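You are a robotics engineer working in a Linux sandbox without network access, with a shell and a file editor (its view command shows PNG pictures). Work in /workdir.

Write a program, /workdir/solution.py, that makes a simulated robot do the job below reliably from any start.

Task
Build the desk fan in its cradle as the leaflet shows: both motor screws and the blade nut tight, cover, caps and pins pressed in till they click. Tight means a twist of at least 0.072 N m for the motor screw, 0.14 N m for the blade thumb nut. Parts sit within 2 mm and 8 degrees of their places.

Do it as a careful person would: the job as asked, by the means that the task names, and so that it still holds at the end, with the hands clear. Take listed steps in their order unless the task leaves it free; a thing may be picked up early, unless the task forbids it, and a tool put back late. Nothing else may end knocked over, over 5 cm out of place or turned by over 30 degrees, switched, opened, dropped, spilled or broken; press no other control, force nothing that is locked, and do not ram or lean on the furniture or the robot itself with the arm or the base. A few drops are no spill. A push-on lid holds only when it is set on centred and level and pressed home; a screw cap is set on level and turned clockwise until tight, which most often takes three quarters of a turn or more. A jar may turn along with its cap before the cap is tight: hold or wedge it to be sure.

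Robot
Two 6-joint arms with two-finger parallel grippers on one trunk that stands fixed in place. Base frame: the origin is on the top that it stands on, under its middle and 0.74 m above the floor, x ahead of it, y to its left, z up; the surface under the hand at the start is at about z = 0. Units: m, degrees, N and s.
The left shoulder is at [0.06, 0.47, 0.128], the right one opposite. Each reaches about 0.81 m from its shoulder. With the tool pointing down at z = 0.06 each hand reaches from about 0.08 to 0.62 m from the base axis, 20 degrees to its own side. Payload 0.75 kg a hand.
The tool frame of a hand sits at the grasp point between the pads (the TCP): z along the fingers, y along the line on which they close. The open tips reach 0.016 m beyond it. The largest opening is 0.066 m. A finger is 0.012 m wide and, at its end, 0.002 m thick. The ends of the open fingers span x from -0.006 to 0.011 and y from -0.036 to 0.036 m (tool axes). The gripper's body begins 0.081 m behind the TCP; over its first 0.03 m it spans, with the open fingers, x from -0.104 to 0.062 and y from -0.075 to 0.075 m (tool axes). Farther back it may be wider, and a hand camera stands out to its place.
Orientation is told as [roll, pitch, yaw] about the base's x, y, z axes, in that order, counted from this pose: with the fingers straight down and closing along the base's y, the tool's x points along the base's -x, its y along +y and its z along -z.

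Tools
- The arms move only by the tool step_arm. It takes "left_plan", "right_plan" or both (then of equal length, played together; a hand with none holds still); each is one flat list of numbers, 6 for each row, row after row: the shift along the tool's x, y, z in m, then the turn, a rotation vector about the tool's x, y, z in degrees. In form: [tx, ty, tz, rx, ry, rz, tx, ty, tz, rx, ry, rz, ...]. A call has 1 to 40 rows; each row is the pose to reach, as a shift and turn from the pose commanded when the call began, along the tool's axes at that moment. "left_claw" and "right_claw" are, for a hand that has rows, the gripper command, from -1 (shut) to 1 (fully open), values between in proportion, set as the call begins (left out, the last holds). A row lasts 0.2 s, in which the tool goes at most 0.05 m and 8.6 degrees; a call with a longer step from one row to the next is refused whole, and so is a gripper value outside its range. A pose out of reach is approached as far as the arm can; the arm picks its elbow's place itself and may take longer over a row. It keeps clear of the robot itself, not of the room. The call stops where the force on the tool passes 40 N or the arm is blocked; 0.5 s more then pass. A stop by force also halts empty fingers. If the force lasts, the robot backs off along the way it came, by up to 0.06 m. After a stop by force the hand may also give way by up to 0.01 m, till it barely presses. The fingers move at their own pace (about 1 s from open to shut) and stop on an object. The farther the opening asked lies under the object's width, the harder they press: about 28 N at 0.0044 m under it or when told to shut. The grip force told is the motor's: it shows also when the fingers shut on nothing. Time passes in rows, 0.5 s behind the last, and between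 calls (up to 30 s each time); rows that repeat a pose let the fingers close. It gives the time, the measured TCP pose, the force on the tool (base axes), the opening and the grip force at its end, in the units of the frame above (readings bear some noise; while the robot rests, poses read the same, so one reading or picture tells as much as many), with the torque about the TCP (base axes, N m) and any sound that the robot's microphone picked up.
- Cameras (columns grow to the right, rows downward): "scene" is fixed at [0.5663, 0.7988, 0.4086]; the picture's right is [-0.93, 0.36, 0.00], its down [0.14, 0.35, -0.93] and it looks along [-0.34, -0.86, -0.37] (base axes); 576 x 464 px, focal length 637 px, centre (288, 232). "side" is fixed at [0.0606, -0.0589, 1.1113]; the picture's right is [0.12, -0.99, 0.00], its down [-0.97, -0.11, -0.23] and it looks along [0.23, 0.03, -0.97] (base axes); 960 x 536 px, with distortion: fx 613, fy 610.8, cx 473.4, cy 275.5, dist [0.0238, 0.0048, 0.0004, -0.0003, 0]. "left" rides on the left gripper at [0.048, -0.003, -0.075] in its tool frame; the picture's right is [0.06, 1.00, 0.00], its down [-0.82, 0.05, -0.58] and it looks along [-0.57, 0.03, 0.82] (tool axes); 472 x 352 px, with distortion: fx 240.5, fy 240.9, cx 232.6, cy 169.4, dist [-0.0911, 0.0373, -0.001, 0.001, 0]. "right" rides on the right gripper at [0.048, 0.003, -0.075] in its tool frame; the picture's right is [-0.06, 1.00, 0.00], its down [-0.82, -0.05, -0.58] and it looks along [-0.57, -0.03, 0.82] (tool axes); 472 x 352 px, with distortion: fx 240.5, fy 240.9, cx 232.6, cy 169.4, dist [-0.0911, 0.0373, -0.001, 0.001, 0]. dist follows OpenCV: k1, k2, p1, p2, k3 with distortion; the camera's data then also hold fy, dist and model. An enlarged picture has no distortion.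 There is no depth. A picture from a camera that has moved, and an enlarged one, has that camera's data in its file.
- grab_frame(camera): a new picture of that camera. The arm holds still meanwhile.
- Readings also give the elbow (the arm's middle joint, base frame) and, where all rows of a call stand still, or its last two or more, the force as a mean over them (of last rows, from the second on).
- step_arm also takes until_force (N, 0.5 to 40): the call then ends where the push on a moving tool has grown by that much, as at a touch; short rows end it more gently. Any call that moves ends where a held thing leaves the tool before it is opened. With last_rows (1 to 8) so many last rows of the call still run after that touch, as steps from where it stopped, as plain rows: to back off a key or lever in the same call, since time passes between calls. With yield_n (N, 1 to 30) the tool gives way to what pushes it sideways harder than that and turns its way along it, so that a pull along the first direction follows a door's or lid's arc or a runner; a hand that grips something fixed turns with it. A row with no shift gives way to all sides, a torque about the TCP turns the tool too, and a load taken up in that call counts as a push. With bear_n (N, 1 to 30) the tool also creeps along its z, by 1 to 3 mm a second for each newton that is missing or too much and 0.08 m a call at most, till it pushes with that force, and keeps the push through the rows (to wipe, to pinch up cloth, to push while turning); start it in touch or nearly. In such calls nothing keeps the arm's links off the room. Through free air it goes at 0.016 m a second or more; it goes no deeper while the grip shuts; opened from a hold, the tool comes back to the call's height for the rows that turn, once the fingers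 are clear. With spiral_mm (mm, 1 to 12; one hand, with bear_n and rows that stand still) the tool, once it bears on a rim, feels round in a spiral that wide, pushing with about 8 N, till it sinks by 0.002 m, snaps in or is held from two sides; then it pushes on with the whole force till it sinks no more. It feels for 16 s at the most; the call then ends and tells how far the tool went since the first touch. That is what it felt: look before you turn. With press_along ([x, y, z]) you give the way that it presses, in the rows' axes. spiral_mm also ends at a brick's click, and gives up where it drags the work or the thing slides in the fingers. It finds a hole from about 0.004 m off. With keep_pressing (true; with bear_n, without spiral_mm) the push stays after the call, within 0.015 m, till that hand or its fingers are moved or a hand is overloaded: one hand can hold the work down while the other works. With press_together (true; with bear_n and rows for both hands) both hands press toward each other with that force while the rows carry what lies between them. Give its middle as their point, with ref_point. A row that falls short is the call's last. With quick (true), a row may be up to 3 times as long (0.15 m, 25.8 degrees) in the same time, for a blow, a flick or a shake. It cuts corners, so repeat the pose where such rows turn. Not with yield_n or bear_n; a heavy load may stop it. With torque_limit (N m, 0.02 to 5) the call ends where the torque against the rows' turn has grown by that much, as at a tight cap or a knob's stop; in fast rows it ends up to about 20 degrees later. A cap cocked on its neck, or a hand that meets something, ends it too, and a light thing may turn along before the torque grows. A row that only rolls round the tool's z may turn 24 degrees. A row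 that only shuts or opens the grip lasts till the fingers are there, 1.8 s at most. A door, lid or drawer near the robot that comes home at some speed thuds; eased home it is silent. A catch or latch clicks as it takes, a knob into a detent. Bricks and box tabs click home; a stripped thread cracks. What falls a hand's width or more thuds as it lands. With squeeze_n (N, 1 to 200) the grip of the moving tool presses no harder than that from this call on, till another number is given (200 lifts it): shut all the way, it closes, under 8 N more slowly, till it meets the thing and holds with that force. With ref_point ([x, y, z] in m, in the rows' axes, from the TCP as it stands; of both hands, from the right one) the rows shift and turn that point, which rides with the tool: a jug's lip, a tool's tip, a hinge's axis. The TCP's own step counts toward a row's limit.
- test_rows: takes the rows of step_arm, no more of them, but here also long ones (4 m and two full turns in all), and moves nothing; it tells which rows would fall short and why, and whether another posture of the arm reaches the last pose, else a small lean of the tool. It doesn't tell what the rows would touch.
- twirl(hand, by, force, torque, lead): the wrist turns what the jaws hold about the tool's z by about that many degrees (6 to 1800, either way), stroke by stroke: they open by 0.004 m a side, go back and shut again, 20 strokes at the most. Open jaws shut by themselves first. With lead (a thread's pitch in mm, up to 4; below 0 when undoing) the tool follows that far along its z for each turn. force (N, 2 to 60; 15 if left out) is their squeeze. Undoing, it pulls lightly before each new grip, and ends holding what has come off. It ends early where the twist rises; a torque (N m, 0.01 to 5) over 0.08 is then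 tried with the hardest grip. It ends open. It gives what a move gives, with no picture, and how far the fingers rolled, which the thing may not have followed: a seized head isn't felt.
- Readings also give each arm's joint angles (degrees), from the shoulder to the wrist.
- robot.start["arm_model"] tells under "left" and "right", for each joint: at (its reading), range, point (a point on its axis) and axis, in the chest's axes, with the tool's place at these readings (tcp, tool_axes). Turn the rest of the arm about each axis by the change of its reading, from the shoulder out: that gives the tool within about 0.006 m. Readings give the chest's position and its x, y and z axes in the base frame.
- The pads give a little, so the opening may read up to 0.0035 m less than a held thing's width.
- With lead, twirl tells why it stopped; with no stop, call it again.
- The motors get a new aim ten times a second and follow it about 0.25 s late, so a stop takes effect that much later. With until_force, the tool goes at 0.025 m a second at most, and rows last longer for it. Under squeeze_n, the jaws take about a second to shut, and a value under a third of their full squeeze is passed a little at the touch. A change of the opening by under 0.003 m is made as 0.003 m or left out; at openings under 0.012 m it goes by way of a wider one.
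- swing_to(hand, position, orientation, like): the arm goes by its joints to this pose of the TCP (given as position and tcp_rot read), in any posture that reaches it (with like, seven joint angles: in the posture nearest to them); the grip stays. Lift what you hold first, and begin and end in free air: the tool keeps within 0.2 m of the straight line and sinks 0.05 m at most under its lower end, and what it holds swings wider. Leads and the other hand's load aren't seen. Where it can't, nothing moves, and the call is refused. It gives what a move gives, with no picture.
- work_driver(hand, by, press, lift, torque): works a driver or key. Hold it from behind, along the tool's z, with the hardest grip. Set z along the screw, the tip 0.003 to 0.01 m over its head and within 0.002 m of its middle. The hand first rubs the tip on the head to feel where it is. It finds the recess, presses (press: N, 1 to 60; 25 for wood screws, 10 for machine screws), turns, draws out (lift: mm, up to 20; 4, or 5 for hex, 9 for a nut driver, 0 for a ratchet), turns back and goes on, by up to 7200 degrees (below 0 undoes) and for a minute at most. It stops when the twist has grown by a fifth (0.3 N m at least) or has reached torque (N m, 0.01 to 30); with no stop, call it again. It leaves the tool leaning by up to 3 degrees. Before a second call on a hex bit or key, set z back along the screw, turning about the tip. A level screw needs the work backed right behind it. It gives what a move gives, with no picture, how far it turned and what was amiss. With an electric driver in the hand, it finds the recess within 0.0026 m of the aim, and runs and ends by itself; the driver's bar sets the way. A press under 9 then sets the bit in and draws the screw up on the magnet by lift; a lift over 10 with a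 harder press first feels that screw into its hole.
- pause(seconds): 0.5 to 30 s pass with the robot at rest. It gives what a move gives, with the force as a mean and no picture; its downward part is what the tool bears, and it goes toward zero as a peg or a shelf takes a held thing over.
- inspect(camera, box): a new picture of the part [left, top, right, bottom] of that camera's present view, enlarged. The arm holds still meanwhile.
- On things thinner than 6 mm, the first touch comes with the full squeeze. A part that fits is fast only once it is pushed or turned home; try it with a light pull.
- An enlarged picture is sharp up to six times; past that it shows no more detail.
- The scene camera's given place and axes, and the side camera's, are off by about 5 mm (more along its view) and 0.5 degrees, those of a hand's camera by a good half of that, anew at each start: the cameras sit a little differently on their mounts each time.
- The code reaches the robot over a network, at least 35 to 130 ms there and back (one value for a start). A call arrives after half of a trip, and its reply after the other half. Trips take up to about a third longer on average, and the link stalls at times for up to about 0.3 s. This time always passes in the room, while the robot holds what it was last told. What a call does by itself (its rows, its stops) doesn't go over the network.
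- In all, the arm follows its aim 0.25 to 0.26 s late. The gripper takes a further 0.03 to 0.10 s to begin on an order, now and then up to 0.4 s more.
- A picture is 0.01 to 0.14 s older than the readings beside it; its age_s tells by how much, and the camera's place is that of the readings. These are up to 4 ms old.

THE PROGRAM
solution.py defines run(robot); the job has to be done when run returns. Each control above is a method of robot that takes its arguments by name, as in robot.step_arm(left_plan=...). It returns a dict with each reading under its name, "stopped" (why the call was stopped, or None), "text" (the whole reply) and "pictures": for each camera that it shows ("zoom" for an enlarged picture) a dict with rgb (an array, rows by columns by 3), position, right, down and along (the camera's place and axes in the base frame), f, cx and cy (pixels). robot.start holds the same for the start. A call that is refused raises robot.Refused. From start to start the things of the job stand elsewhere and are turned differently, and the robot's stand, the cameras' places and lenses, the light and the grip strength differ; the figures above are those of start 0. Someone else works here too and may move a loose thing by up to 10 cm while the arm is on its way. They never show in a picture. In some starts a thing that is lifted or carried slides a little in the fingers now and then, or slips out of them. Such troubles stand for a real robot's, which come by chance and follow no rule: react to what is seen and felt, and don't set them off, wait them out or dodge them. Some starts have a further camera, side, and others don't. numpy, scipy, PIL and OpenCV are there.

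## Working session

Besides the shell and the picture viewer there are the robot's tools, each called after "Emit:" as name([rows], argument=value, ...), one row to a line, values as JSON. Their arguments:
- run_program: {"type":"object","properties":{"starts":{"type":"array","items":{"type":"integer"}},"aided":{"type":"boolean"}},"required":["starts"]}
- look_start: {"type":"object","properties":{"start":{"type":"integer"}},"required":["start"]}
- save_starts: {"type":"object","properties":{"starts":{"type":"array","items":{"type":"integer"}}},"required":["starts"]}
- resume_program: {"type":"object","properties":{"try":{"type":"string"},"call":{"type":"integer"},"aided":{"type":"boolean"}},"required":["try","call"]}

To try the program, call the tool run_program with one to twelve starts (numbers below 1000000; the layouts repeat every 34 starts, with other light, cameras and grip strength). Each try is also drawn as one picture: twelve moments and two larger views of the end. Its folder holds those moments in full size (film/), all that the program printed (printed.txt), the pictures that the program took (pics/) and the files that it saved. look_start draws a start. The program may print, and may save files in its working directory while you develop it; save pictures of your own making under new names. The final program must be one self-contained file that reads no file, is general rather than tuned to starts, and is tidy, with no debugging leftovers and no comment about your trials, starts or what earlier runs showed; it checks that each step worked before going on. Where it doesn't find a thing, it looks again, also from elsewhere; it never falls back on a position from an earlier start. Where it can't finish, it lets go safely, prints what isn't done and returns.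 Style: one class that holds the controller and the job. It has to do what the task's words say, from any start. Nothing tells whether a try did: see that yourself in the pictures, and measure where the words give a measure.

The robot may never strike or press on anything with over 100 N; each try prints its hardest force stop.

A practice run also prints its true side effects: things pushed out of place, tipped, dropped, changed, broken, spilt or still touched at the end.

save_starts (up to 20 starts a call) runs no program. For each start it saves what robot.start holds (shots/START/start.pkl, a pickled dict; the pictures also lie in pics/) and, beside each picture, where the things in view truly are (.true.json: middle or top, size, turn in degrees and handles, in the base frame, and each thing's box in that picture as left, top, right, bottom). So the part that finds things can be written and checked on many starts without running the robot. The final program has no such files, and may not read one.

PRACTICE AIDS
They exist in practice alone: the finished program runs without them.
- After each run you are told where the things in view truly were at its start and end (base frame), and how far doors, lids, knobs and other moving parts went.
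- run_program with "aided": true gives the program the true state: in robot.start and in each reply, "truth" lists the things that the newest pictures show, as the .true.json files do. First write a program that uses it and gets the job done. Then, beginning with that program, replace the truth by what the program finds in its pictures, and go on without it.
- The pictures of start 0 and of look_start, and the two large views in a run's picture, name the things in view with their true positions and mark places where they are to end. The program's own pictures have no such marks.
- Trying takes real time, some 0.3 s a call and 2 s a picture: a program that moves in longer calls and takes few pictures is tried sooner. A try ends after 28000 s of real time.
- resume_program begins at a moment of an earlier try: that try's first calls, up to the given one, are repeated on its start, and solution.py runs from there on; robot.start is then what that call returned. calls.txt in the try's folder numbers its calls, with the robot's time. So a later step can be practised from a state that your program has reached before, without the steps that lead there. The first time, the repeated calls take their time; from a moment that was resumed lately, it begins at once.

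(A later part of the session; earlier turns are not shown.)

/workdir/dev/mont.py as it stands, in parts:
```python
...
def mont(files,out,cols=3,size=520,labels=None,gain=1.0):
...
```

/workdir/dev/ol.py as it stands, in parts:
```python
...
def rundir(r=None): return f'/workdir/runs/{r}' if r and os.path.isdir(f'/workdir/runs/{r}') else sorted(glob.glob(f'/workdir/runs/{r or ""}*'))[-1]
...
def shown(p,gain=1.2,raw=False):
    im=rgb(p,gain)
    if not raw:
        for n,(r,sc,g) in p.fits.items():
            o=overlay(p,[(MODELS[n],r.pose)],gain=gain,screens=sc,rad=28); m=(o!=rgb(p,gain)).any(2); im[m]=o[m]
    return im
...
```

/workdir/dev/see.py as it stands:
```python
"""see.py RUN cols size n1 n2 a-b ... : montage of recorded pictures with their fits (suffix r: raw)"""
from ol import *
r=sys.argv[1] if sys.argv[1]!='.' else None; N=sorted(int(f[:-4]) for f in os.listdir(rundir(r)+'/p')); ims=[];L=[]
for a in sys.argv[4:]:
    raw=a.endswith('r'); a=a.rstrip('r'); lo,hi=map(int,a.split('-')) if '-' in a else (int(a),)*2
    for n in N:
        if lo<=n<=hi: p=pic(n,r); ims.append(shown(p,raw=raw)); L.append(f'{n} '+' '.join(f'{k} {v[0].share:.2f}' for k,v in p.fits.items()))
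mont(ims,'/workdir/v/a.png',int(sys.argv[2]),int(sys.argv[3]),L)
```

Emit:
run_program(starts=[9,11,13,14,15,16], aided=true)

```text
start 9: the program ran to its end; ended at 1051 s after 637 calls; force stops 0; side effects: none; picture: runs/069_start9/film.png
truly, at the start (base frame, m): desk fan housing middle [0.209, 0.194, 0.024], turned -156.0 degrees; eared motor middle [0.373, 0.221, 0.023], turned 82.0 degrees; fan rotor middle [0.564, -0.453, 0.005], turned 57.0 degrees; battery pack middle [0.62, 0.205, 0.009], turned -164.0 degrees; speed board middle [0.434, -0.214, 0.014], turned 70.0 degrees; front guard middle [0.165, -0.25, 0.014], turned 78.0 degrees; motor screw middle [0.45, 0.055, 0.03], turned 0.0 degrees; motor screw middle [0.45, 0.015, 0.03], turned 0.0 degrees; push pin middle [0.419, -0.05, 0.005], turned 1.0 degrees; push pin middle [0.2, -0.01, 0.005], turned -106.0 degrees; push pin middle [0.35, -0.014, 0.013], turned 88.0 degrees; push pin middle [0.58, -0.31, 0.005], turned 116.0 degrees; blade thumb nut middle [0.492, 0.166, 0.007], turned -122.0 degrees; battery cover middle [0.204, -0.443, 0.01], turned 97.0 degrees; speed wheel cap middle [0.295, -0.403, 0.007], turned -34.0 degrees; hub cap middle [0.329, -0.306, 0.005], turned 135.0 degrees
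truly, at the end (base frame, m): desk fan housing middle [0.317, -0.045, 0.032], turned 0.0 degrees; eared motor middle [0.317, -0.015, 0.034], turned 1.0 degrees; fan rotor middle [0.316, -0.017, 0.043], turned 89.0 degrees; battery pack middle [0.62, 0.205, 0.009], turned -164.0 degrees; speed board middle [0.434, -0.214, 0.014], turned 70.0 degrees; front guard middle [0.165, -0.25, 0.014], turned 78.0 degrees; motor screw middle [0.291, -0.016, 0.028], turned 172.0 degrees; push pin middle [0.419, -0.05, 0.005], turned 1.0 degrees; push pin middle [0.2, -0.01, 0.005], turned -106.0 degrees; push pin middle [0.133, 0.029, 0.005], turned 31.0 degrees; push pin middle [0.58, -0.31, 0.005], turned 116.0 degrees; blade thumb nut middle [0.317, -0.015, 0.055], turned 121.0 degrees; battery cover middle [0.204, -0.443, 0.01], turned 97.0 degrees; speed wheel cap middle [0.295, -0.403, 0.007], turned -34.0 degrees; hub cap middle [0.329, -0.306, 0.005], turned 135.0 degrees; boxed spare switch middle [0.641, 0.297, 0.02], turned -88.0 degrees
1023 s: the fingers can't get at the battery
1040 s: the fingers can't get at the battery
1042 s: the fingers can't get at the battery
1045 s: the fingers can't get at the battery
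1048 s: the fingers can't get at the battery
1051 s: the fingers can't get at the battery
069_start9 last ck ['nut:621']
n, thing, *arguments, **options)
  File "fan", line 1773, in persist
    return step(*arguments, **options)
  File "fan", line 1862, in fit_in
    arm, place = self.mount(thing, guide, spots, entry, proud)
  File "fan", line 1837, in mount
    way = self.fetch(thing, seats, fan + ["plate", "brackets"])
  File "fan", line 1722, in fetch
    self.set_aside(thing, seats, touching)
  File "/workdir/dev/run.py", line 140, in g
    log('>>',name,*show(s,*a,**k)); return f(s,*a,**k)
  File "fan", line 1679, in set_aside
    return self.shove(thing)
  File "fan", line 1701, in shove
    raise Trouble(f"the fingers can't get at the {thing.part.name}")
run.Trouble: the fingers can't get at the battery

start 11: the program ran to its end; ended at 918 s after 478 calls; force stops 0; side effects: none; picture: runs/069_start11/film.png
truly, at the start (base frame, m): desk fan housing middle [0.095, 0.213, 0.024], turned 123.0 degrees; eared motor middle [0.32, 0.202, 0.023], turned -35.0 degrees; fan rotor middle [0.489, -0.34, 0.005], turned -30.0 degrees; battery pack middle [0.427, 0.284, 0.009], turned -51.0 degrees; speed board middle [0.016, -0.26, 0.014], turned 110.0 degrees; front guard middle [0.167, -0.18, 0.014], turned 153.0 degrees; motor screw middle [0.4, 0.105, 0.03], turned 0.0 degrees; push pin middle [0.45, 0.349, 0.005], turned -105.0 degrees; push pin middle [0.176, -0.068, 0.005], turned -142.0 degrees; push pin middle [0.295, 0.066, 0.013], turned 64.0 degrees; push pin middle [0.357, 0.008, 0.005], turned -165.0 degrees; blade thumb nut middle [0.458, 0.374, 0.007], turned 140.0 degrees; battery cover middle [0.254, -0.387, 0.01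], turned -2.0 degrees; speed wheel cap middle [0.233, -0.478, 0.007], turned 106.0 degrees; hub cap middle [0.404, -0.523, 0.005], turned 5.0 degrees; electric cross screwdriver middle [0.262, 0.429, 0.159], turned 0.0 degrees
truly, at the end (base frame, m): desk fan housing middle [0.267, 0.006, 0.032], turned 0.0 degrees; eared motor middle [0.267, 0.035, 0.034], turned 179.0 degrees; fan rotor middle [0.489, -0.34, 0.005], turned -30.0 degrees; battery pack middle [0.427, 0.284, 0.009], turned -51.0 degrees; speed board middle [0.016, -0.26, 0.014], turned 110.0 degrees; front guard middle [0.167, -0.18, 0.014], turned 153.0 degrees; motor screw middle [0.4, 0.105, 0.03], turned 0.0 degrees; motor screw middle [0.4, 0.065, 0.03], turned 0.0 degrees; push pin middle [0.45, 0.349, 0.005], turned -105.0 degrees; push pin middle [0.176, -0.068, 0.005], turned -142.0 degrees; push pin middle [0.127, 0.007, 0.005], turned 28.0 degrees; push pin middle [0.357, 0.008, 0.005], turned -165.0 degrees; blade thumb nut middle [0.458, 0.374, 0.007], turned 140.0 degrees; battery cover middle [0.254, -0.387, 0.01], turned -2.0 degrees; speed wheel cap middle [0.233, -0.478, 0.007], turned 106.0 degrees; hub cap middle [0.404, -0.523, 0.005], turned 5.0 degrees
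truly, parts that move: way bar (green end pushed in: it drives in; red: o slides from -5 (shut) to 5 (open) mm: 5 at the start, 5 to 5 on the way, 5 at the end
857 s: stopped in row 3 (left hand): the held thing left the tool; the commanded pose is now the measured one
875 s: the fingers can't get at the motor
886 s: the fingers can't get at the motor
897 s: the fingers can't get at the motor
909 s: the fingers can't get at the motor
918 s: the fingers can't get at the motor
069_start11 last ck ['housing:415']
_in, thing, *arguments, **options)
  File "fan", line 1773, in persist
    return step(*arguments, **options)
  File "fan", line 1862, in fit_in
    arm, place = self.mount(thing, guide, spots, entry, proud)
  File "fan", line 1837, in mount
    way = self.fetch(thing, seats, fan + ["plate", "brackets"])
  File "fan", line 1722, in fetch
    self.set_aside(thing, seats, touching)
  File "/workdir/dev/run.py", line 140, in g
    log('>>',name,*show(s,*a,**k)); return f(s,*a,**k)
  File "fan", line 1679, in set_aside
    return self.shove(thing)
  File "fan", line 1701, in shove
    raise Trouble(f"the fingers can't get at the {thing.part.name}")
run.Trouble: the fingers can't get at the motor

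start 13: the program ran to its end; ended at 2476 s after 2140 calls; force stops 0; side effects: none; picture: runs/069_start13/film.png
truly, at the start (base frame, m): desk fan housing middle [0.227, 0.205, 0.024], turned -65.0 degrees; eared motor middle [0.523, 0.224, 0.023], turned 7.0 degrees; fan rotor middle [0.462, -0.426, 0.005], turned 71.0 degrees; battery pack middle [0.407, 0.28, 0.009], turned -71.0 degrees; speed board middle [0.068, -0.233, 0.014], turned 73.0 degrees; front guard middle [0.326, -0.242, 0.014], turned -175.0 degrees; motor screw middle [0.45, 0.015, 0.03], turned 0.0 degrees; push pin middle [0.288, -0.068, 0.013], turned -118.0 degrees; push pin middle [0.228, 0.034, 0.005], turned -16.0 degrees; push pin middle [0.314, 0.026, 0.013], turned -137.0 degrees; push pin middle [0.225, -0.079, 0.005], turned -25.0 degrees; blade thumb nut middle [0.38, 0.14, 0.007], turned 111.0 degrees; battery cover middle [0.317, -0.43, 0.01], turned -112.0 degrees; speed wheel cap middle [0.257, -0.552, 0.007], turned -115.0 degrees; hub cap middle [0.191, -0.315, 0.005], turned 143.0 degrees; electric cross screwdriver middle [0.312, 0.379, 0.159], turned 0.0 degrees
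truly, at the end (base frame, m): desk fan housing middle [0.317, -0.045, 0.032], turned 0.0 degrees; eared motor middle [0.317, -0.016, 0.034], turned 1.0 degrees; fan rotor middle [0.318, -0.015, 0.043], turned -136.0 degrees; battery pack middle [0.283, -0.109, 0.06], turned -14.0 degrees; speed board middle [0.068, -0.233, 0.014], turned 73.0 degrees; front guard middle [0.326, -0.242, 0.014], turned -175.0 degrees; push pin middle [0.161, -0.001, 0.005], turned -62.0 degrees; push pin middle [0.228, 0.034, 0.005], turned -16.0 degrees; push pin middle [0.132, 0.06, 0.005], turned -178.0 degrees; push pin middle [0.225, -0.079, 0.005], turned -25.0 degrees; blade thumb nut middle [0.317, -0.016, 0.055], turned -168.0 degrees; battery cover middle [0.317, -0.43, 0.01], turned -112.0 degrees; speed wheel cap middle [0.257, -0.552, 0.007], turned -115.0 degrees; hub cap middle [0.191, -0.315, 0.005], turned 143.0 degrees; electric cross screwdriver middle [0.314, 0.382, 0.159], turned -2.0 degrees; way bar (green end pushed in: it drives in; red: o middle [0.313, 0.376, 0.109], slid to 0.005 (shut -0.005, open 0.005)
truly, parts that move: way bar (green end pushed in: it drives in; red: o slides from -5 (shut) to 5 (open) mm: 5 at the start, 5 to 5 on the way, 5 at the end; electric cross screwdriver shaft turns from 0 (shut) to 360 (open) degrees: 0 at the start, -4886 to 0 on the way, -4886 at the end
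717 s: stopped in row 4 (left hand): the held thing left the tool; the commanded pose is now the measured one
743 s: stopped in row 6 (left hand): the held thing left the tool; the commanded pose is now the measured one
1316 s: stopped in row 20 (right hand): the held thing left the tool; the commanded pose is now the measured one
1551 s: the battery wasn't found
1779 s: the battery wasn't found
2015 s: the battery wasn't found
2238 s: the battery wasn't found
2476 s: the battery wasn't found
069_start13 last ck ['nut:761']
 "/workdir/dev/run.py", line 88, in run
    try: fn(robot)
  File "solution.py", line 6, in run
    job(robot,limit=8)
  File "/workdir/dev/run.py", line 154, in job
    log('=====',name); step()
  File "fan", line 2012, in <lambda>
    "battery": lambda: put(the(BATTERY), the(HOUSING), [(-29, -72, 38.5)], 7, 1.4),
  File "fan", line 1874, in put
    self.persist(thing, self.fit_in, thing, *arguments, **options)
  File "fan", line 1772, in persist
    self.find(thing)
  File "/workdir/dev/run.py", line 140, in g
    log('>>',name,*show(s,*a,**k)); return f(s,*a,**k)
  File "fan", line 1449, in find
    raise Trouble(f"the {thing.part.name} wasn't found")
run.Trouble: the battery wasn't found

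start 14: the program ran to its end; ended at 1634 s after 1019 calls; force stops 0; side effects: none; picture: runs/069_start14/film.png
truly, at the start (base frame, m): desk fan housing middle [0.184, 0.202, 0.024], turned -122.0 degrees; eared motor middle [0.497, 0.236, 0.023], turned -103.0 degrees; fan rotor middle [0.563, -0.457, 0.005], turned 79.0 degrees; battery pack middle [0.386, 0.267, 0.009], turned 42.0 degrees; speed board middle [0.472, -0.34, 0.014], turned 28.0 degrees; front guard middle [0.208, -0.249, 0.014], turned -112.0 degrees; motor screw middle [0.45, 0.055, 0.03], turned 0.0 degrees; motor screw middle [0.45, 0.015, 0.03], turned 0.0 degrees; push pin middle [0.502, -0.282, 0.005], turned -46.0 degrees; push pin middle [0.428, -0.038, 0.005], turned 166.0 degrees; push pin middle [0.322, -0.104, 0.013], turned -122.0 degrees; push pin middle [0.351, 0.006, 0.013], turned 46.0 degrees; blade thumb nut middle [0.508, 0.302, 0.007], turned 12.0 degrees; battery cover middle [0.283, -0.431, 0.01], turned -36.0 degrees; speed wheel cap middle [0.417, -0.523, 0.007], turned 62.0 degrees; hub cap middle [0.344, -0.312, 0.005], turned 115.0 degrees
truly, at the end (base frame, m): desk fan housing middle [0.317, -0.045, 0.032], turned 0.0 degrees; eared motor middle [0.317, -0.016, 0.034], turned 179.0 degrees; fan rotor middle [0.316, -0.016, 0.043], turned 11.0 degrees; battery pack middle [0.288, -0.117, 0.055], turned 180.0 degrees; speed board middle [0.354, -0.118, 0.064], turned 0.0 degrees; front guard middle [0.317, -0.016, 0.063], turned 0.0 degrees; motor screw middle [0.343, -0.016, 0.028], turned -148.0 degrees; push pin middle [0.259, 0.042, 0.06], turned 124.0 degrees; push pin middle [0.428, -0.038, 0.005], turned 166.0 degrees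; push pin middle [0.259, -0.074, 0.06], turned 125.0 degrees; push pin middle [0.375, -0.074, 0.06], turned -178.0 degrees; blade thumb nut middle [0.317, -0.016, 0.055], turned 91.0 degrees; battery cover middle [0.317, -0.116, 0.059], turned 0.0 degrees; speed wheel cap middle [0.354, -0.118, 0.075], turned -158.0 degrees; hub cap middle [0.344, -0.312, 0.005], turned 115.0 degrees; desk fan leaflet middle [0.589, -0.038, 0.133], turned -88.0 degrees
1540 s: the fingers can't get at the push pin
1554 s: the fingers can't get at the push pin
1580 s: the fingers can't get at the push pin
1598 s: the fingers can't get at the push pin
1614 s: the fingers can't get at the push pin
1634 s: the fingers can't get at the push pin
069_start14 last ck ['guard:864']
, thing, *arguments, **options)
  File "fan", line 1773, in persist
    return step(*arguments, **options)
  File "fan", line 1862, in fit_in
    arm, place = self.mount(thing, guide, spots, entry, proud)
  File "fan", line 1837, in mount
    way = self.fetch(thing, seats, fan + ["plate", "brackets"])
  File "fan", line 1722, in fetch
    self.set_aside(thing, seats, touching)
  File "/workdir/dev/run.py", line 140, in g
    log('>>',name,*show(s,*a,**k)); return f(s,*a,**k)
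  File "fan", line 1679, in set_aside
    return self.shove(thing)
  File "fan", line 1701, in shove
    raise Trouble(f"the fingers can't get at the {thing.part.name}")
run.Trouble: the fingers can't get at the push pin

start 15: the program ran to its end; ended at 1779 s after 1147 calls; force stops 0; side effects: none; picture: runs/069_start15/film.png
truly, at the start (base frame, m): desk fan housing middle [0.285, 0.235, 0.024], turned 180.0 degrees; eared motor middle [0.539, 0.29, 0.023], turned -42.0 degrees; fan rotor middle [0.633, -0.375, 0.005], turned 79.0 degrees; battery pack middle [0.469, 0.194, 0.009], turned 0.0 degrees; speed board middle [0.323, -0.399, 0.014], turned -35.0 degrees; front guard middle [0.317, -0.265, 0.014], turned 0.0 degrees; motor screw middle [0.45, 0.055, 0.03], turned 0.0 degrees; motor screw middle [0.45, 0.015, 0.03], turned 0.0 degrees; push pin middle [0.47, -0.307, 0.005], turned 44.0 degrees; push pin middle [0.322, -0.043, 0.013], turned 100.0 degrees; push pin middle [0.3, -0.095, 0.013], turned 124.0 degrees; push pin middle [0.315, -0.184, 0.005], turned -71.0 degrees; blade thumb nut middle [0.123, 0.038, 0.007], turned -43.0 degrees; battery cover middle [0.235, -0.443, 0.01], turned 83.0 degrees; speed wheel cap middle [0.166, -0.196, 0.007], turned -169.0 degrees; hub cap middle [0.483, -0.512, 0.005], turned 135.0 degrees
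truly, at the end (base frame, m): desk fan housing middle [0.318, -0.044, 0.032], turned 0.0 degrees; eared motor middle [0.318, -0.016, 0.034], turned -180.0 degrees; fan rotor middle [0.316, -0.017, 0.043], turned 32.0 degrees; battery pack middle [0.288, -0.117, 0.055], turned -1.0 degrees; speed board middle [0.355, -0.116, 0.064], turned 0.0 degrees; front guard middle [0.318, -0.015, 0.063], turned -180.0 degrees; motor screw middle [0.344, -0.015, 0.028], turned -154.0 degrees; motor screw middle [0.292, -0.015, 0.028], turned 75.0 degrees; push pin middle [0.26, 0.043, 0.06], turned -127.0 degrees; push pin middle [0.376, -0.073, 0.06], turned -119.0 degrees; push pin middle [0.26, -0.073, 0.06], turned -147.0 degrees; push pin middle [0.376, 0.043, 0.06], turned 176.0 degrees; blade thumb nut middle [0.318, -0.016, 0.055], turned -6.0 degrees; battery cover middle [0.318, -0.115, 0.059], turned 0.0 degrees; speed wheel cap middle [0.355, -0.116, 0.076], turned 109.0 degrees; hub cap middle [0.318, -0.015, 0.077], turned 114.0 degrees
834 s: the fingers missed the rotor
859 s: the fingers missed the rotor
1124 s: the battery isn't where it was
069_start15 last ck ['hub:1146']

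start 16: the program ran to its end; ended at 2303 s after 1499 calls; force stops 0; side effects: none; picture: runs/069_start16/film.png
truly, at the start (base frame, m): desk fan housing middle [0.249, 0.259, 0.024], turned 58.0 degrees; eared motor middle [0.435, 0.217, 0.023], turned -147.0 degrees; fan rotor middle [0.454, -0.389, 0.005], turned -134.0 degrees; battery pack middle [0.429, 0.315, 0.009], turned -43.0 degrees; speed board middle [0.625, -0.28, 0.014], turned 35.0 degrees; front guard middle [0.325, -0.208, 0.014], turned 1.0 degrees; motor screw middle [0.45, 0.105, 0.03], turned 0.0 degrees; motor screw middle [0.45, 0.065, 0.03], turned 0.0 degrees; push pin middle [0.456, -0.309, 0.005], turned 157.0 degrees; push pin middle [0.179, 0.027, 0.005], turned 23.0 degrees; push pin middle [0.277, 0.007, 0.013], turned -142.0 degrees; push pin middle [0.266, 0.13, 0.005], turned 66.0 degrees; blade thumb nut middle [0.545, 0.316, 0.007], turned 74.0 degrees; battery cover middle [0.238, -0.493, 0.01], turned -40.0 degrees; speed wheel cap middle [0.164, -0.203, 0.007], turned 10.0 degrees; hub cap middle [0.426, -0.516, 0.005], turned -51.0 degrees
truly, at the end (base frame, m): desk fan housing middle [0.317, 0.006, 0.032], turned 0.0 degrees; eared motor middle [0.317, 0.034, 0.034], turned 179.0 degrees; fan rotor middle [0.316, 0.036, 0.043], turned -48.0 degrees; battery pack middle [0.289, -0.065, 0.055], turned -180.0 degrees; speed board middle [0.355, -0.066, 0.064], turned -180.0 degrees; front guard middle [0.317, 0.035, 0.063], turned -180.0 degrees; motor screw middle [0.343, 0.035, 0.028], turned -140.0 degrees; motor screw middle [0.291, 0.035, 0.028], turned 31.0 degrees; push pin middle [0.259, -0.023, 0.06], turned -150.0 degrees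; push pin middle [0.375, 0.093, 0.06], turned -30.0 degrees; push pin middle [0.375, -0.023, 0.06], turned -151.0 degrees; push pin middle [0.259, 0.093, 0.062], turned 49.0 degrees; blade thumb nut middle [0.317, 0.034, 0.055], turned 139.0 degrees; battery cover middle [0.317, -0.065, 0.059], turned 0.0 degrees; speed wheel cap middle [0.355, -0.066, 0.075], turned -10.0 degrees; hub cap middle [0.317, 0.035, 0.077], turned 170.0 degrees
732 s: a motor screw doesn't come tight
898 s: a motor screw doesn't come tight
1050 s: a motor screw doesn't come tight
1217 s: a motor screw doesn't come tight
1450 s: the blade nut isn't where it was
069_start16 last ck ['hub:1498']
```

```bash
cd /workdir; for s in 11 13; do echo "== $s"; dev/lt 069_start$s "held thing left" 12 8 6 2>/dev/null | cut -c1-170 | head -90; done
```

```text
== 11
[415 822s] ===== motor
[415 822s] >> pick motor 5 left lean 0 at [53.11 196.54 0.36]
[418 829s] locate motor 5 True share 0.87 ex 0.69 n 255 moved [-0.32 -0.4 0.21 0.11 0.03 0.09] ERR [0.6 -0.4 0.6]
[420 832s] locate motor 5 True share 0.90 ex 0.69 n 256 moved [0.13 0.18 0.3 0.15 -0.03 -0.08] ERR [0.4 -0.4 0.7]
[421 833s] settle 0.73
[425 838s] settle 0.35
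[428 840s] check_load motor w 0.0265 share 0.91 ex 0.70 n 255 moved [0.07 0.27 -0.08 -0.07 -0.15 -0.07] ERR [0.4 0.1 0.4]
[428 840s] >> insert motor [0.06 29.73 11. 0. 0. 0.18]
[431 853s] check_load motor w 0.0265 share 0.87 ex 0.69 n 243 moved [0.29 0.37 -3.57 0.09 -0.17 -0.13] ERR [1. 0.5 0.4]
[432 853s] locate housing 1 True share 0.86 ex 0.58 n 389 moved [-0.33 0.18 0.04 0.18 0.2 -0.36] ERR [-0.1 -0.2 -0.5]
[434 855s] check_load motor w 0.0265 share 0.87 ex 0.70 n 242 moved [0.15 0.29 -3.71 -0.03 0.04 -0.15] ERR [1.3 0.4 -0.1]
[435 855s] locate housing 1 True share 0.83 ex 0.56 n 349 moved [0.15 0.04 0.08 0.06 0. -0.08] ERR [0.1 -0.2 -0.4]
[436 857s] TROUBLE stopped in row 3 (left hand): the held thing left the tool; the commanded pose is now the measured one
[436 857s] >> recover
[446 869s] >> find motor 5
[450 875s] locate motor 5 True share 0.94 ex 0.78 n 268 moved [0.01 0.44 9.68 0.53 -0.55 -1.16] ERR [-0.2 0.1 -0.7]
[450 875s] >> set_aside motor 5
[450 875s] TROUBLE the fingers can't get at the motor
[450 875s] >> recover
[454 881s] >> find motor 5
[457 886s] locate motor 5 True share 0.97 ex 0.84 n 279 moved [-0.16 -0.31 0.78 -0.57 0.81 -0.04] ERR [-0.1 -0. 0.1]
== 13
[358 681s] check_load push pin w 0.0117 share 0.95 ex 0.84 n 107 moved [0.23 0.81 -0.44 1.12 0.4 0. ] ERR [-0.9 -0.1 -0.5]
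[360 685s] lower -0.2 off [-0.34 -0.53 0.87 0.13 0.23 0.15] xy [0.54 -0.91]
[363 689s] >> find push pin 16
[368 699s] examine [-185. 105. 5.] -> push pin [-184.81 104.97 5. ] tilt 80 share 0.93 ex 0.69 n 149 moved
[369 703s] ===== housing
[369 703s] >> pick housing 1 left lean 0 at [-89.95 249.68 0.09]
[372 707s] locate housing 1 True share 0.91 ex 0.53 n 714 moved [2.44 0.39 0.42 -0.21 0.3 4.93] ERR [0.3 -0.6 0. ]
[374 710s] locate housing 1 True share 0.93 ex 0.52 n 545 moved [0.34 0.2 0.44 0.12 -0. 0.06] ERR [0.6 -0.8 0. ]
[375 711s] settle 0.51
[376 712s] settle 0.61
[379 715s] check_load housing w 0.0335 share 0.81 ex 0.48 n 342 moved [0.52 -0.34 -0.32 0.07 -0.71 0.12] ERR [0.5 -0.9 -0.2]
[379 715s] >> insert housing [0. 0. 8. 0. 0. 0.]
[380 717s] TROUBLE stopped in row 4 (left hand): the held thing left the tool; the commanded pose is now the measured one
[380 717s] >> recover
[385 723s] >> find housing 1
[388 728s] locate housing 1 True share 0.98 ex 0.66 n 1581 moved [-0.04 -0.49 -0. 0.04 -0.55 -0.89] ERR [-0.3 0.1 0. ]
[388 728s] >> pick housing 1 left lean 0 at [-87.35 253.14 0.53]
[391 732s] locate housing 1 True share 0.92 ex 0.53 n 703 moved [2.4 0.5 -0.08 -0.13 0.23 4.94] ERR [-0. -0.1 -0.1]
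[393 734s] locate housing 1 True share 0.91 ex 0.50 n 521 moved [0.24 0.16 -0.27 0.05 0.04 0.01] ERR [0.2 -0.2 -0.2]
[396 737s] settle 0.69
[398 740s] settle 0.55
[400 743s] TROUBLE stopped in row 6 (left hand): the held thing left the tool; the commanded pose is now the measured one
[400 743s] >> recover
[405 749s] >> find housing 1
[408 753s] locate housing 1 True share 0.98 ex 0.62 n 1727 moved [-1.9 -0.56 0.43 -0. -0.49 -0.13] ERR [-0.5 -0.3 0.2]
[408 753s] >> pick housing 1 left lean 0 at [-88.5 254.68 0.71]
[411 757s] locate housing 1 True share 0.94 ex 0.56 n 864 moved [0.37 0.53 -0.24 0.02 0.21 0.03] ERR [0.2 -0.5 -0. ]
[413 759s] locate housing 1 True share 0.87 ex 0.49 n 570 moved [0.32 -0.04 -0.29 0.07 0.05 0.04] ERR [0.2 -0.9 -0.1]
[414 760s] settle 0.22
[415 762s] settle 0.70
--
[769 1265s] settle 0.87
[773 1270s] settle 0.55
[776 1273s] check_load battery w 0.0363 share 0.94 ex 0.76 n 133 moved [-0.27 0.36 -0.2 -0.11 0.21 -0.07] ERR [-0.1 -0.5 0.6]
[779 1285s] check_load battery w 0.0363 share 0.94 ex 0.76 n 133 moved [-0.3 0.26 -0.16 -0.37 0.14 -0.06] ERR [0.5 -0.3 0.2]
[781 1288s] lower 0.2 off [-0.3 -0.97 0.19 -0.19 0.02 -0.11] xy [-0.22 0.99]
[784 1292s] >> pick battery 6 right lean 0 at [-185. -45. 0.]
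[789 1303s] locate battery 6 True share 1.00 ex 0.93 n 155 moved [0.83 -0.66 -0.13 0.05 -0.16 -0.12] ERR [-0. -0.8 -0.1]
[791 1305s] locate battery 6 True share 1.00 ex 0.90 n 155 moved [0.12 0.13 -0.11 -0.08 -0.04 -0.02] ERR [-0.1 -1. -0.1]
[792 1306s] settle 0.70
[793 1308s] settle 0.70
[796 1310s] check_load battery w 0.0363 share 0.94 ex 0.78 n 134 moved [1.14 0.22 -0.28 -0.18 -0.01 0.24] ERR [-1.4 -1.5 -0.6]
[796 1310s] >> insert battery [-28.68 -71.99 46.15 -0.03 0.47 -179.93]
[797 1316s] TROUBLE stopped in row 20 (right hand): the held thing left the tool; the commanded pose is now the measured one
[797 1316s] >> recover
[797 1316s] >> find battery 6
[801 1321s] locate battery 6 False share 0.00 ex 0.00 n 0 moved [0. 0. 0. 0. 0. 0.] ERR [5.2 -7.2 -51.1]
[803 1323s] locate battery 6 False share 0.00 ex 0.00 n 0 moved [0. 0. 0. 0. 0. 0.] ERR [5.2 -7.2 -51.1]
[808 1326s] detect battery None
[832 1354s] detect battery None
[951 1446s] detect battery None
[1071 1551s] detect battery None
```

```bash
cd /workdir; for f in runs/*/log.txt; do grep -q "TROUBLE.*held thing left" $f && awk -v f=$f '/>> pick/{p=$0} />> insert/{i=1} />> pick/{i=0} /TROUBLE.*held thing left/{print f, substr(p,1,70), "|| ins", i, substr($0,1,50)}' $f; done | cut -c6-200; ls runs | tail -40 | tr '\n' ' '; cd dev; python3 see.py 069_start13 3 500 801r 803r; dev=1
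```

```text
061_start5/log.txt [1612 2162s 1157r] >> pick push pin 14 left rough lean 0 at [-52.75 10 || ins 0 [1622 2182s 1162r] TROUBLE stopped in row 6 (left 
064_start12/log.txt [590 891s 766r] >> pick battery 6 right  lean 0 at [-170.  105.    0.] || ins 1 [610 916s 776r] TROUBLE stopped in row 10 (right h
065_start1/log.txt [834 1191s 777r] >> pick front guard 2 right  lean 0 at [-107.88 -242. || ins 0 [843 1203s 782r] TROUBLE stopped in row 5 (right h
065_start6/log.txt [327 597s 466r] >> pick motor 5 left  lean 0 at [158.86 286.34   0.49] || ins 1 [347 621s 476r] TROUBLE stopped in row 6 (left han
069_start11/log.txt [415 822s 521r] >> pick motor 5 left  lean 0 at [ 53.11 196.54   0.36] || ins 1 [436 857s 539r] TROUBLE stopped in row 3 (left han
069_start13/log.txt [369 703s 447r] >> pick housing 1 left  lean 0 at [-89.95 249.68   0.0 || ins 1 [380 717s 454r] TROUBLE stopped in row 4 (left han
069_start13/log.txt [388 728s 458r] >> pick housing 1 left  lean 0 at [-87.35 253.14   0.5 || ins 0 [400 743s 463r] TROUBLE stopped in row 6 (left han
069_start13/log.txt [784 1292s 744r] >> pick battery 6 right  lean 0 at [-185.  -45.    0. || ins 1 [797 1316s 751r] TROUBLE stopped in row 20 (right 
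050_start21 050_start6 050_start7 050_start9 051_start6 052_start21 053_start10 054_start5 055_start5 056_start5 057_start5 058_start5 059_start5 060_start5 061_start5 062_start5 063_start10 063_start21 063_start7 064_start0 064_start12 064_start18 064_start2 064_start21 064_start23 065_start1 065_start18 065_start2 065_start3 065_start4 065_start6 066_start6 067_start6 068_start8 069_start11 069_start13 069_start14 069_start15 069_start16 069_start9 
```

View /workdir/runs/069_start13/film.png

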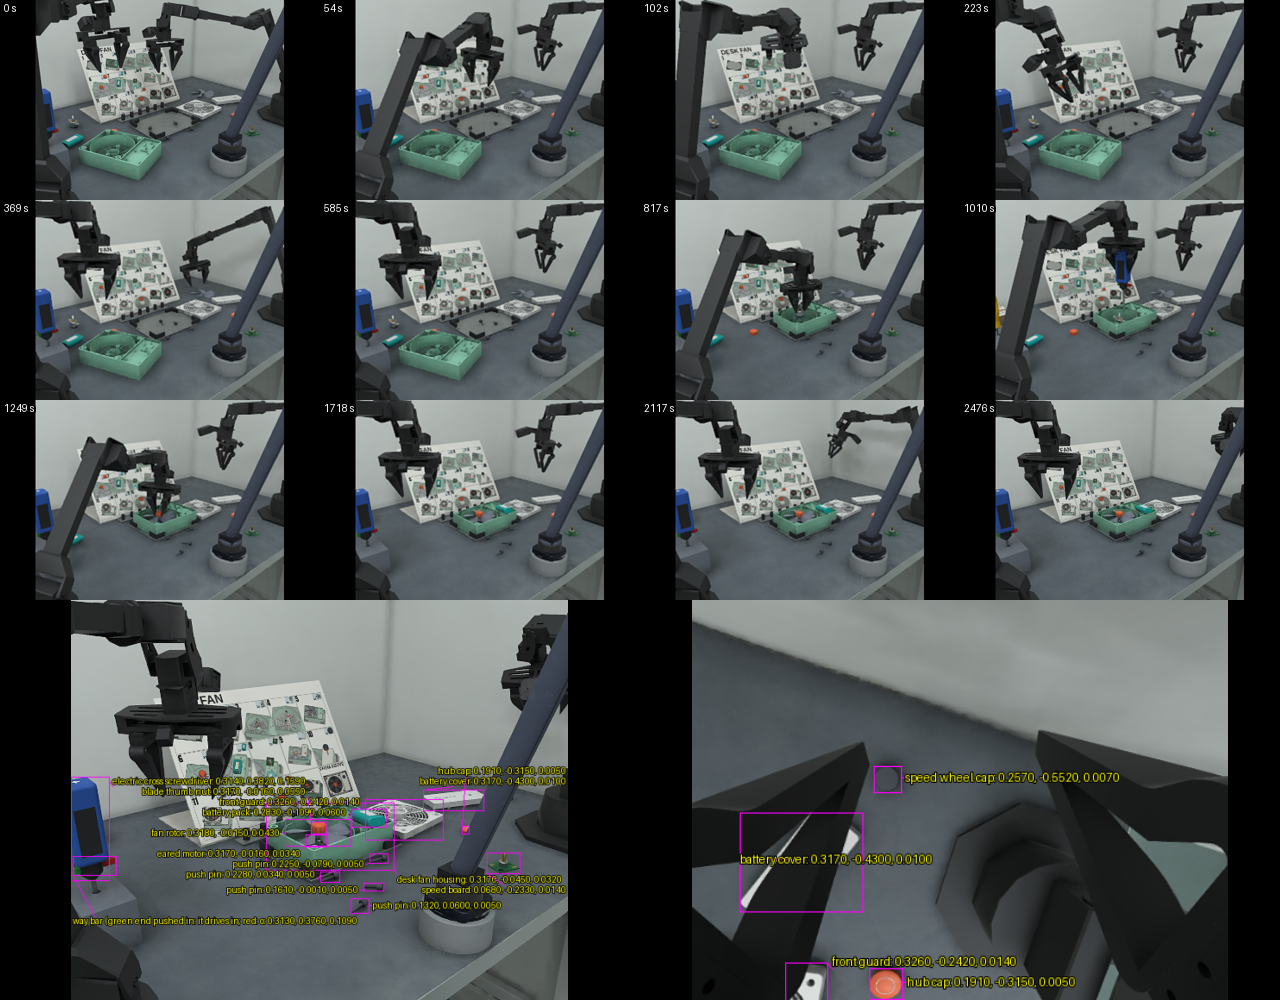

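```bash
cd /workdir; W=150 dev/lt 069_start9 "can't get at" 2 4 1; W=150 dev/lt 069_start14 "can't get at" 2 6 1; cd dev; ls ../runs/069_start9/p | tail -4;  ls ../runs/069_start14/p | tail -4
```

```text
[621 1023s] ===== battery
[621 1023s] >> set_aside battery 6
[621 1023s] TROUBLE the fingers can't get at the battery
[621 1023s] >> recover
[625 1030s] >> find battery 6
[629 1040s] locate battery 6 True share 1.00 ex 0.88 n 155 moved [0.35 0.43 0.04 -0.23 0.17 3.85] ERR [-0.6 0.8 -0.2]
[629 1040s] >> set_aside battery 6
[993 1540s] thumb push pin 15 True
[993 1540s] >> set_aside push pin 16
[993 1540s] TROUBLE the fingers can't get at the push pin
[993 1540s] >> recover
[993 1540s] >> find push pin 16
[999 1554s] examine [111. 6. 5.] -> push pin [110.88 6.6 5. ] tilt 80 share 0.90 ex 0.70 n 137 moved
[999 1554s] >> set_aside push pin 16
[999 1554s] TROUBLE the fingers can't get at the push pin
[999 1554s] >> recover
0631.pkl
0633.pkl
0635.pkl
0637.pkl
1012.pkl
1014.pkl
1016.pkl
1019.pkl
```

```bash
cd /workdir; sed -n '/===== tightening/,/===== rotor/p' runs/069_start16/log.txt | grep -v "settle 0\|anchor" | cut -c1-150 | head -75
```

```text
[353 563s 371r] ===== tightening the motor screws
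[353 563s 371r] >> pick electric driver 0 left  lean 14 at [ -4.5 424.    6. ]
[356 568s 373r] locate electric driver 0 True share 0.79 ex 0.39 n 201 moved [-0.04  0.43 -0.72  0.42  0.42 -0.3 ]
[358 571s 374r] locate electric driver 0 True share 0.73 ex 0.44 n 185 moved [-0.28  0.    0.08 -0.01  0.04  0.1 ]
[363 580s 377r] check_load electric driver w 0.0416 share 0.67 ex 0.50 n 169 moved [ 1.79  0.33 -1.54 -0.02 -0.44  2.04]
[369 595s 384r] press [-0.5, -0.7]
[371 602s 388r] check_load electric driver w 0.0416 share 0.63 ex 0.49 n 161 moved [ 1.85  0.35 -1.57 -0.01 -0.48  2.03]
[382 613s 394r] settle 2.62
[388 622s 401r] TEXT heard: click
[388 622s 401r] press [-3.6, -5.1, -7.1, -8.8, -8.9]
[389 622s 402r] check_load electric driver w 0.0416 share 0.61 ex 0.50 n 154 moved [ 4.22 -0.03 -1.64 -0.17 -1.39  2.04]
[394 632s 410r] check_load electric driver w 0.0416 share 0.61 ex 0.48 n 155 moved [-0.65  0.45  0.18  0.14  0.25  0.39]
[408 651s 425r] TEXT heard: click
[408 651s 425r] press [-2.7, -4.1, -5.5, -9.3, -9.7]
[409 651s 426r] check_load electric driver w 0.0416 share 0.56 ex 0.47 n 143 moved [ 1.43 -0.02  0.41 -0.03 -0.53 -0.01]
[413 657s 431r] check_load electric driver w 0.0416 share 0.59 ex 0.50 n 149 moved [ 2.38 -0.24  0.18 -0.09 -0.91 -0.16]
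[414 657s 432r] locate motor screw 12 True share 0.94 ex 0.66 n 193 moved [ 1.16  1.7  -1.58  4.48 -2.36  0.  ] ERR [ 0.1 -0.9  3.1]
[425 669s 440r] settle 1.95
[427 672s 441r] press [-11.9]
[428 672s 442r] check_load electric driver w 0.0416 share 0.62 ex 0.52 n 157 moved [ 2.75 -0.07  0.23 -0.04 -1.03 -0.06]
[432 677s 446r] check_load electric driver w 0.0416 share 0.55 ex 0.47 n 139 moved [-3.58 -0.8   0.66 -0.06  0.03 -4.78]
[433 677s 447r] locate motor screw 12 False share 0.78 ex 0.52 n 161 moved [-0.46 -2.5  -0.51 -8.34  1.79  0.02] ERR [ 0.1 -0.9  3.1]
[442 689s 455r] press [-6.7, -13.8]
[443 689s 456r] check_load electric driver w 0.0416 share 0.58 ex 0.47 n 147 moved [ 1.22  0.47 -1.48  0.22  1.26  0.13]
[447 695s 461r] check_load electric driver w 0.0416 share 0.60 ex 0.49 n 154 moved [3.2  0.06 0.92 0.03 0.22 0.13]
[448 695s 462r] locate motor screw 12 False share 0.81 ex 0.56 n 158 moved [-1.09 -1.2  -1.4  -4.35  2.85  0.03] ERR [ 0.1 -0.9  3.1]
[455 705s 468r] press [-14.0]
[456 705s 470r] check_load electric driver w 0.0416 share 0.62 ex 0.48 n 157 moved [ 0.3  -6.7   3.16 -2.2  -0.03  5.19]
[460 711s 475r] check_load electric driver w 0.0416 share 0.56 ex 0.47 n 142 moved [ 4.1  -0.05  0.78  0.03  0.15 -0.04]
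[461 711s 476r] locate motor screw 12 False share 0.60 ex 0.40 n 123 moved [-0.22 -0.03 -0.08  0.64  0.71  0.  ] ERR [ 0.1 -0.9  3.1]
[474 726s 486r] press [-9.8]
[475 726s 487r] check_load electric driver w 0.0416 share 0.58 ex 0.50 n 148 moved [ 3.61 -0.05  0.93  0.01  0.09  0.01]
[478 732s 491r] TROUBLE a motor screw doesn't come tight
[478 732s 491r] >> recover
[485 747s 501r] >> insert electric driver [ -4.28 424.26   6.09   0.     0.     0.  ]
[487 754s 504r] check_load electric driver w 0.0416 share 0.80 ex 0.56 n 204 moved [-1.47  0.13  2.26  0.06  0.58 -0.63]
[489 756s 506r] check_load electric driver w 0.0416 share 0.77 ex 0.52 n 196 moved [-1.52  0.28  2.3   0.11  0.58 -0.49]
[504 776s 515r] lower -0.1 off [-0.02 -0.01 -0.07 -0.04 -0.01  0.14] xy [-0.02 -0.01]
[507 782s 517r] >> pick electric driver 0 left  lean 14 at [ -4.28 424.26   6.09]
[510 784s 518r] locate electric driver 0 True share 0.83 ex 0.42 n 207 moved [ 0.56 -0.14 -0.64  0.17  0.01 -2.09]
[512 786s 519r] locate electric driver 0 True share 0.69 ex 0.43 n 176 moved [-0.02 -0.36  0.03 -0.11 -0.01 -0.4 ]
[520 798s 524r] check_load electric driver w 0.0416 share 0.63 ex 0.47 n 159 moved [ 1.51  2.2  -1.97  0.71 -0.56  1.66]
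[526 812s 533r] press [-0.6, -0.8]
[528 819s 540r] check_load electric driver w 0.0416 share 0.57 ex 0.48 n 144 moved [ 3.2  -0.94  0.89 -0.06  0.16 -4.3 ]
[535 828s 546r] press [-10.3]
[536 828s 547r] check_load electric driver w 0.0416 share 0.56 ex 0.48 n 142 moved [-2.74 -0.06  0.36 -0.04 -0.12  0.11]
[540 834s 553r] check_load electric driver w 0.0416 share 0.61 ex 0.50 n 155 moved [ 3.94 -1.07  0.63 -0.08  0.19 -4.39]
[541 834s 554r] locate motor screw 12 False share 0.71 ex 0.52 n 146 moved [ 0.11 -1.96 -1.89 -7.83  0.42 -0.  ] ERR [ 0.1 -0.9  3.1]
[554 850s 567r] press [-11.9]
[555 850s 568r] check_load electric driver w 0.0416 share 0.74 ex 0.43 n 187 moved [-0.96  0.54  1.99  0.04  0.32  2.9 ]
[559 855s 573r] check_load electric driver w 0.0416 share 0.64 ex 0.51 n 162 moved [ 0.51  0.52 -0.02 -0.04 -0.11  4.06]
[560 855s 573r] locate motor screw 12 False share 0.61 ex 0.40 n 124 moved [-0.23  0.41  0.65  2.06  2.55  0.  ] ERR [ 0.1 -0.9  3.1]
[568 865s 581r] press [-10.8]
[569 865s 581r] check_load electric driver w 0.0416 share 0.74 ex 0.39 n 189 moved [-0.86 -0.27  2.24 -0.18  0.25  1.65]
[573 870s 585r] check_load electric driver w 0.0416 share 0.61 ex 0.49 n 155 moved [ 0.85  0.72  0.02 -0.   -0.23  4.23]
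[574 870s 585r] locate motor screw 12 False share 0.84 ex 0.57 n 172 moved [-0.02  0.12  0.57  0.8   0.71  0.  ] ERR [ 0.1 -0.9  3.1]
[580 879s 590r] press [-11.7]
[581 879s 590r] check_load electric driver w 0.0416 share 0.61 ex 0.50 n 155 moved [ 1.06  0.44  0.03 -0.07 -0.3   3.96]
[585 884s 594r] check_load electric driver w 0.0416 share 0.65 ex 0.53 n 165 moved [ 0.66  0.06  0.02  0.01 -0.2  -0.16]
[586 884s 594r] locate motor screw 12 False share 0.69 ex 0.41 n 142 moved [ 0.83  1.62 -0.22  5.44 -3.12 -0.02] ERR [ 0.1 -0.9  3.1]
[592 892s 599r] press [-14.0]
[593 892s 600r] check_load electric driver w 0.0416 share 0.56 ex 0.48 n 143 moved [ 0.68  0.6  -2.5  -0.02 -0.2   3.9 ]
[596 898s 603r] TROUBLE a motor screw doesn't come tight
[596 898s 603r] >> recover
[603 913s 611r] >> insert electric driver [ -4.77 423.09   6.13   0.     0.     0.  ]
[605 920s 614r] check_load electric driver w 0.0416 share 0.77 ex 0.54 n 196 moved [-0.19  0.54  1.85 -0.03  0.11  3.76]
[607 922s 615r] check_load electric driver w 0.0416 share 0.70 ex 0.49 n 177 moved [ 0.47  0.69 -0.11 -0.02 -0.1   4.45]
[613 933s 619r] lower -1.3 off [ 1.16  1.37 -1.25  0.23 -0.18  0.  ] xy [1.16 1.37]
[616 939s 621r] >> pick electric driver 0 left  lean 14 at [ -4.77 423.09   6.13]
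[619 941s 622r] locate electric driver 0 True share 0.80 ex 0.42 n 200 moved [-0.05  2.17 -0.75  0.55  0.    2.56]
[621 944s 623r] locate electric driver 0 True share 0.72 ex 0.43 n 182 moved [ 0.06  0.31 -0.02 -0.02  0.02  0.01]
[626 952s 626r] check_load electric driver w 0.0416 share 0.66 ex 0.51 n 168 moved [ 1.54  1.45 -1.5   0.4  -0.41  1.81]
[632 966s 632r] press [-0.6, -0.9]
[634 974s 636r] check_load electric driver w 0.0416 share 0.56 ex 0.47 n 141 moved [ 3.97 -0.25  0.9  -0.05 -0.06  0.04]
[642 984s 642r] press [-11.5]
```

```bash
cd /workdir/dev; python3 see.py 069_start16 4 400 363 371 389 394 413 432 443 456
```

```text
(no output)
```

View /workdir/v/a.png

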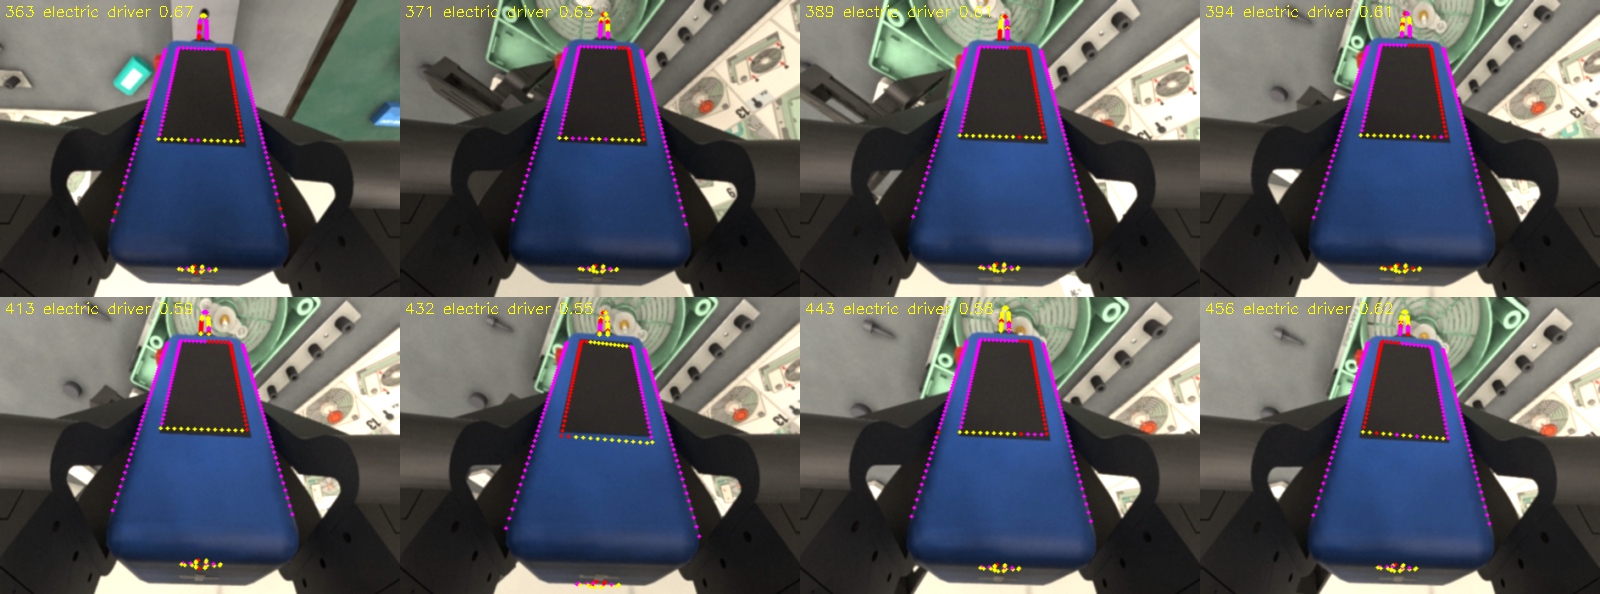

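```bash
cd /workdir/dev; ./py <<'E'
import re
ims=[];L=[]
for r in sorted(os.listdir('/workdir/runs')):
    if r[:3] not in ('063','064','065','069'): continue
    T=open(rundir(r)+'/log.txt').read()
    M=re.findall(r'\[(\d+) .*check_load electric driver w (\S+) share (\S+) ex (\S+)',T)
    P=re.findall(r'heard: click\n.*press \[.*?(-?[\d.]+)\]',T)
    if M:
        print(r,M[0][1],[m[2] for m in M[:6]],P)
        p=pic(M[1][0],r); ims.append(shown(p)); L.append(r)
mont(ims[:16],'/workdir/v/a.png',4,400,L[:16])
E
```

```text
065_start1 0.0417 ['0.69', '0.65', '0.84', '0.71', '0.76', '0.68'] ['-6.1', '-6.1']
065_start18 0.0415 ['0.82', '0.76', '0.73', '0.82', '0.67', '0.82'] ['-5.8', '-5.8']
065_start2 0.0415 ['0.70', '0.65', '0.58', '0.60', '0.55', '0.67'] ['-6.6', '-8.5']
065_start3 0.0418 ['0.85', '0.78', '0.70', '0.79', '0.75', '0.79'] ['-6.9', '-6.4']
065_start4 0.0416 ['0.72', '0.70', '0.71', '0.78', '0.76', '0.74'] ['-5.6', '-5.8']
069_start13 0.0417 ['0.70', '0.56', '0.59', '0.59', '0.60', '0.75'] ['-7.9', '-7.3']
069_start14 0.0417 ['0.84', '0.78', '0.76', '0.73', '0.78', '0.85'] ['-6.6', '-6.7']
069_start15 0.0415 ['0.79', '0.69', '0.71', '0.72', '0.73', '0.80'] ['-6.2', '-5.9']
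069_start16 0.0416 ['0.67', '0.63', '0.61', '0.61', '0.56', '0.59'] ['-8.9', '-9.7', '-7.3']
069_start9 0.0416 ['0.82', '0.77', '0.73', '0.75', '0.75', '0.79'] ['-6.2', '-5.9']
```

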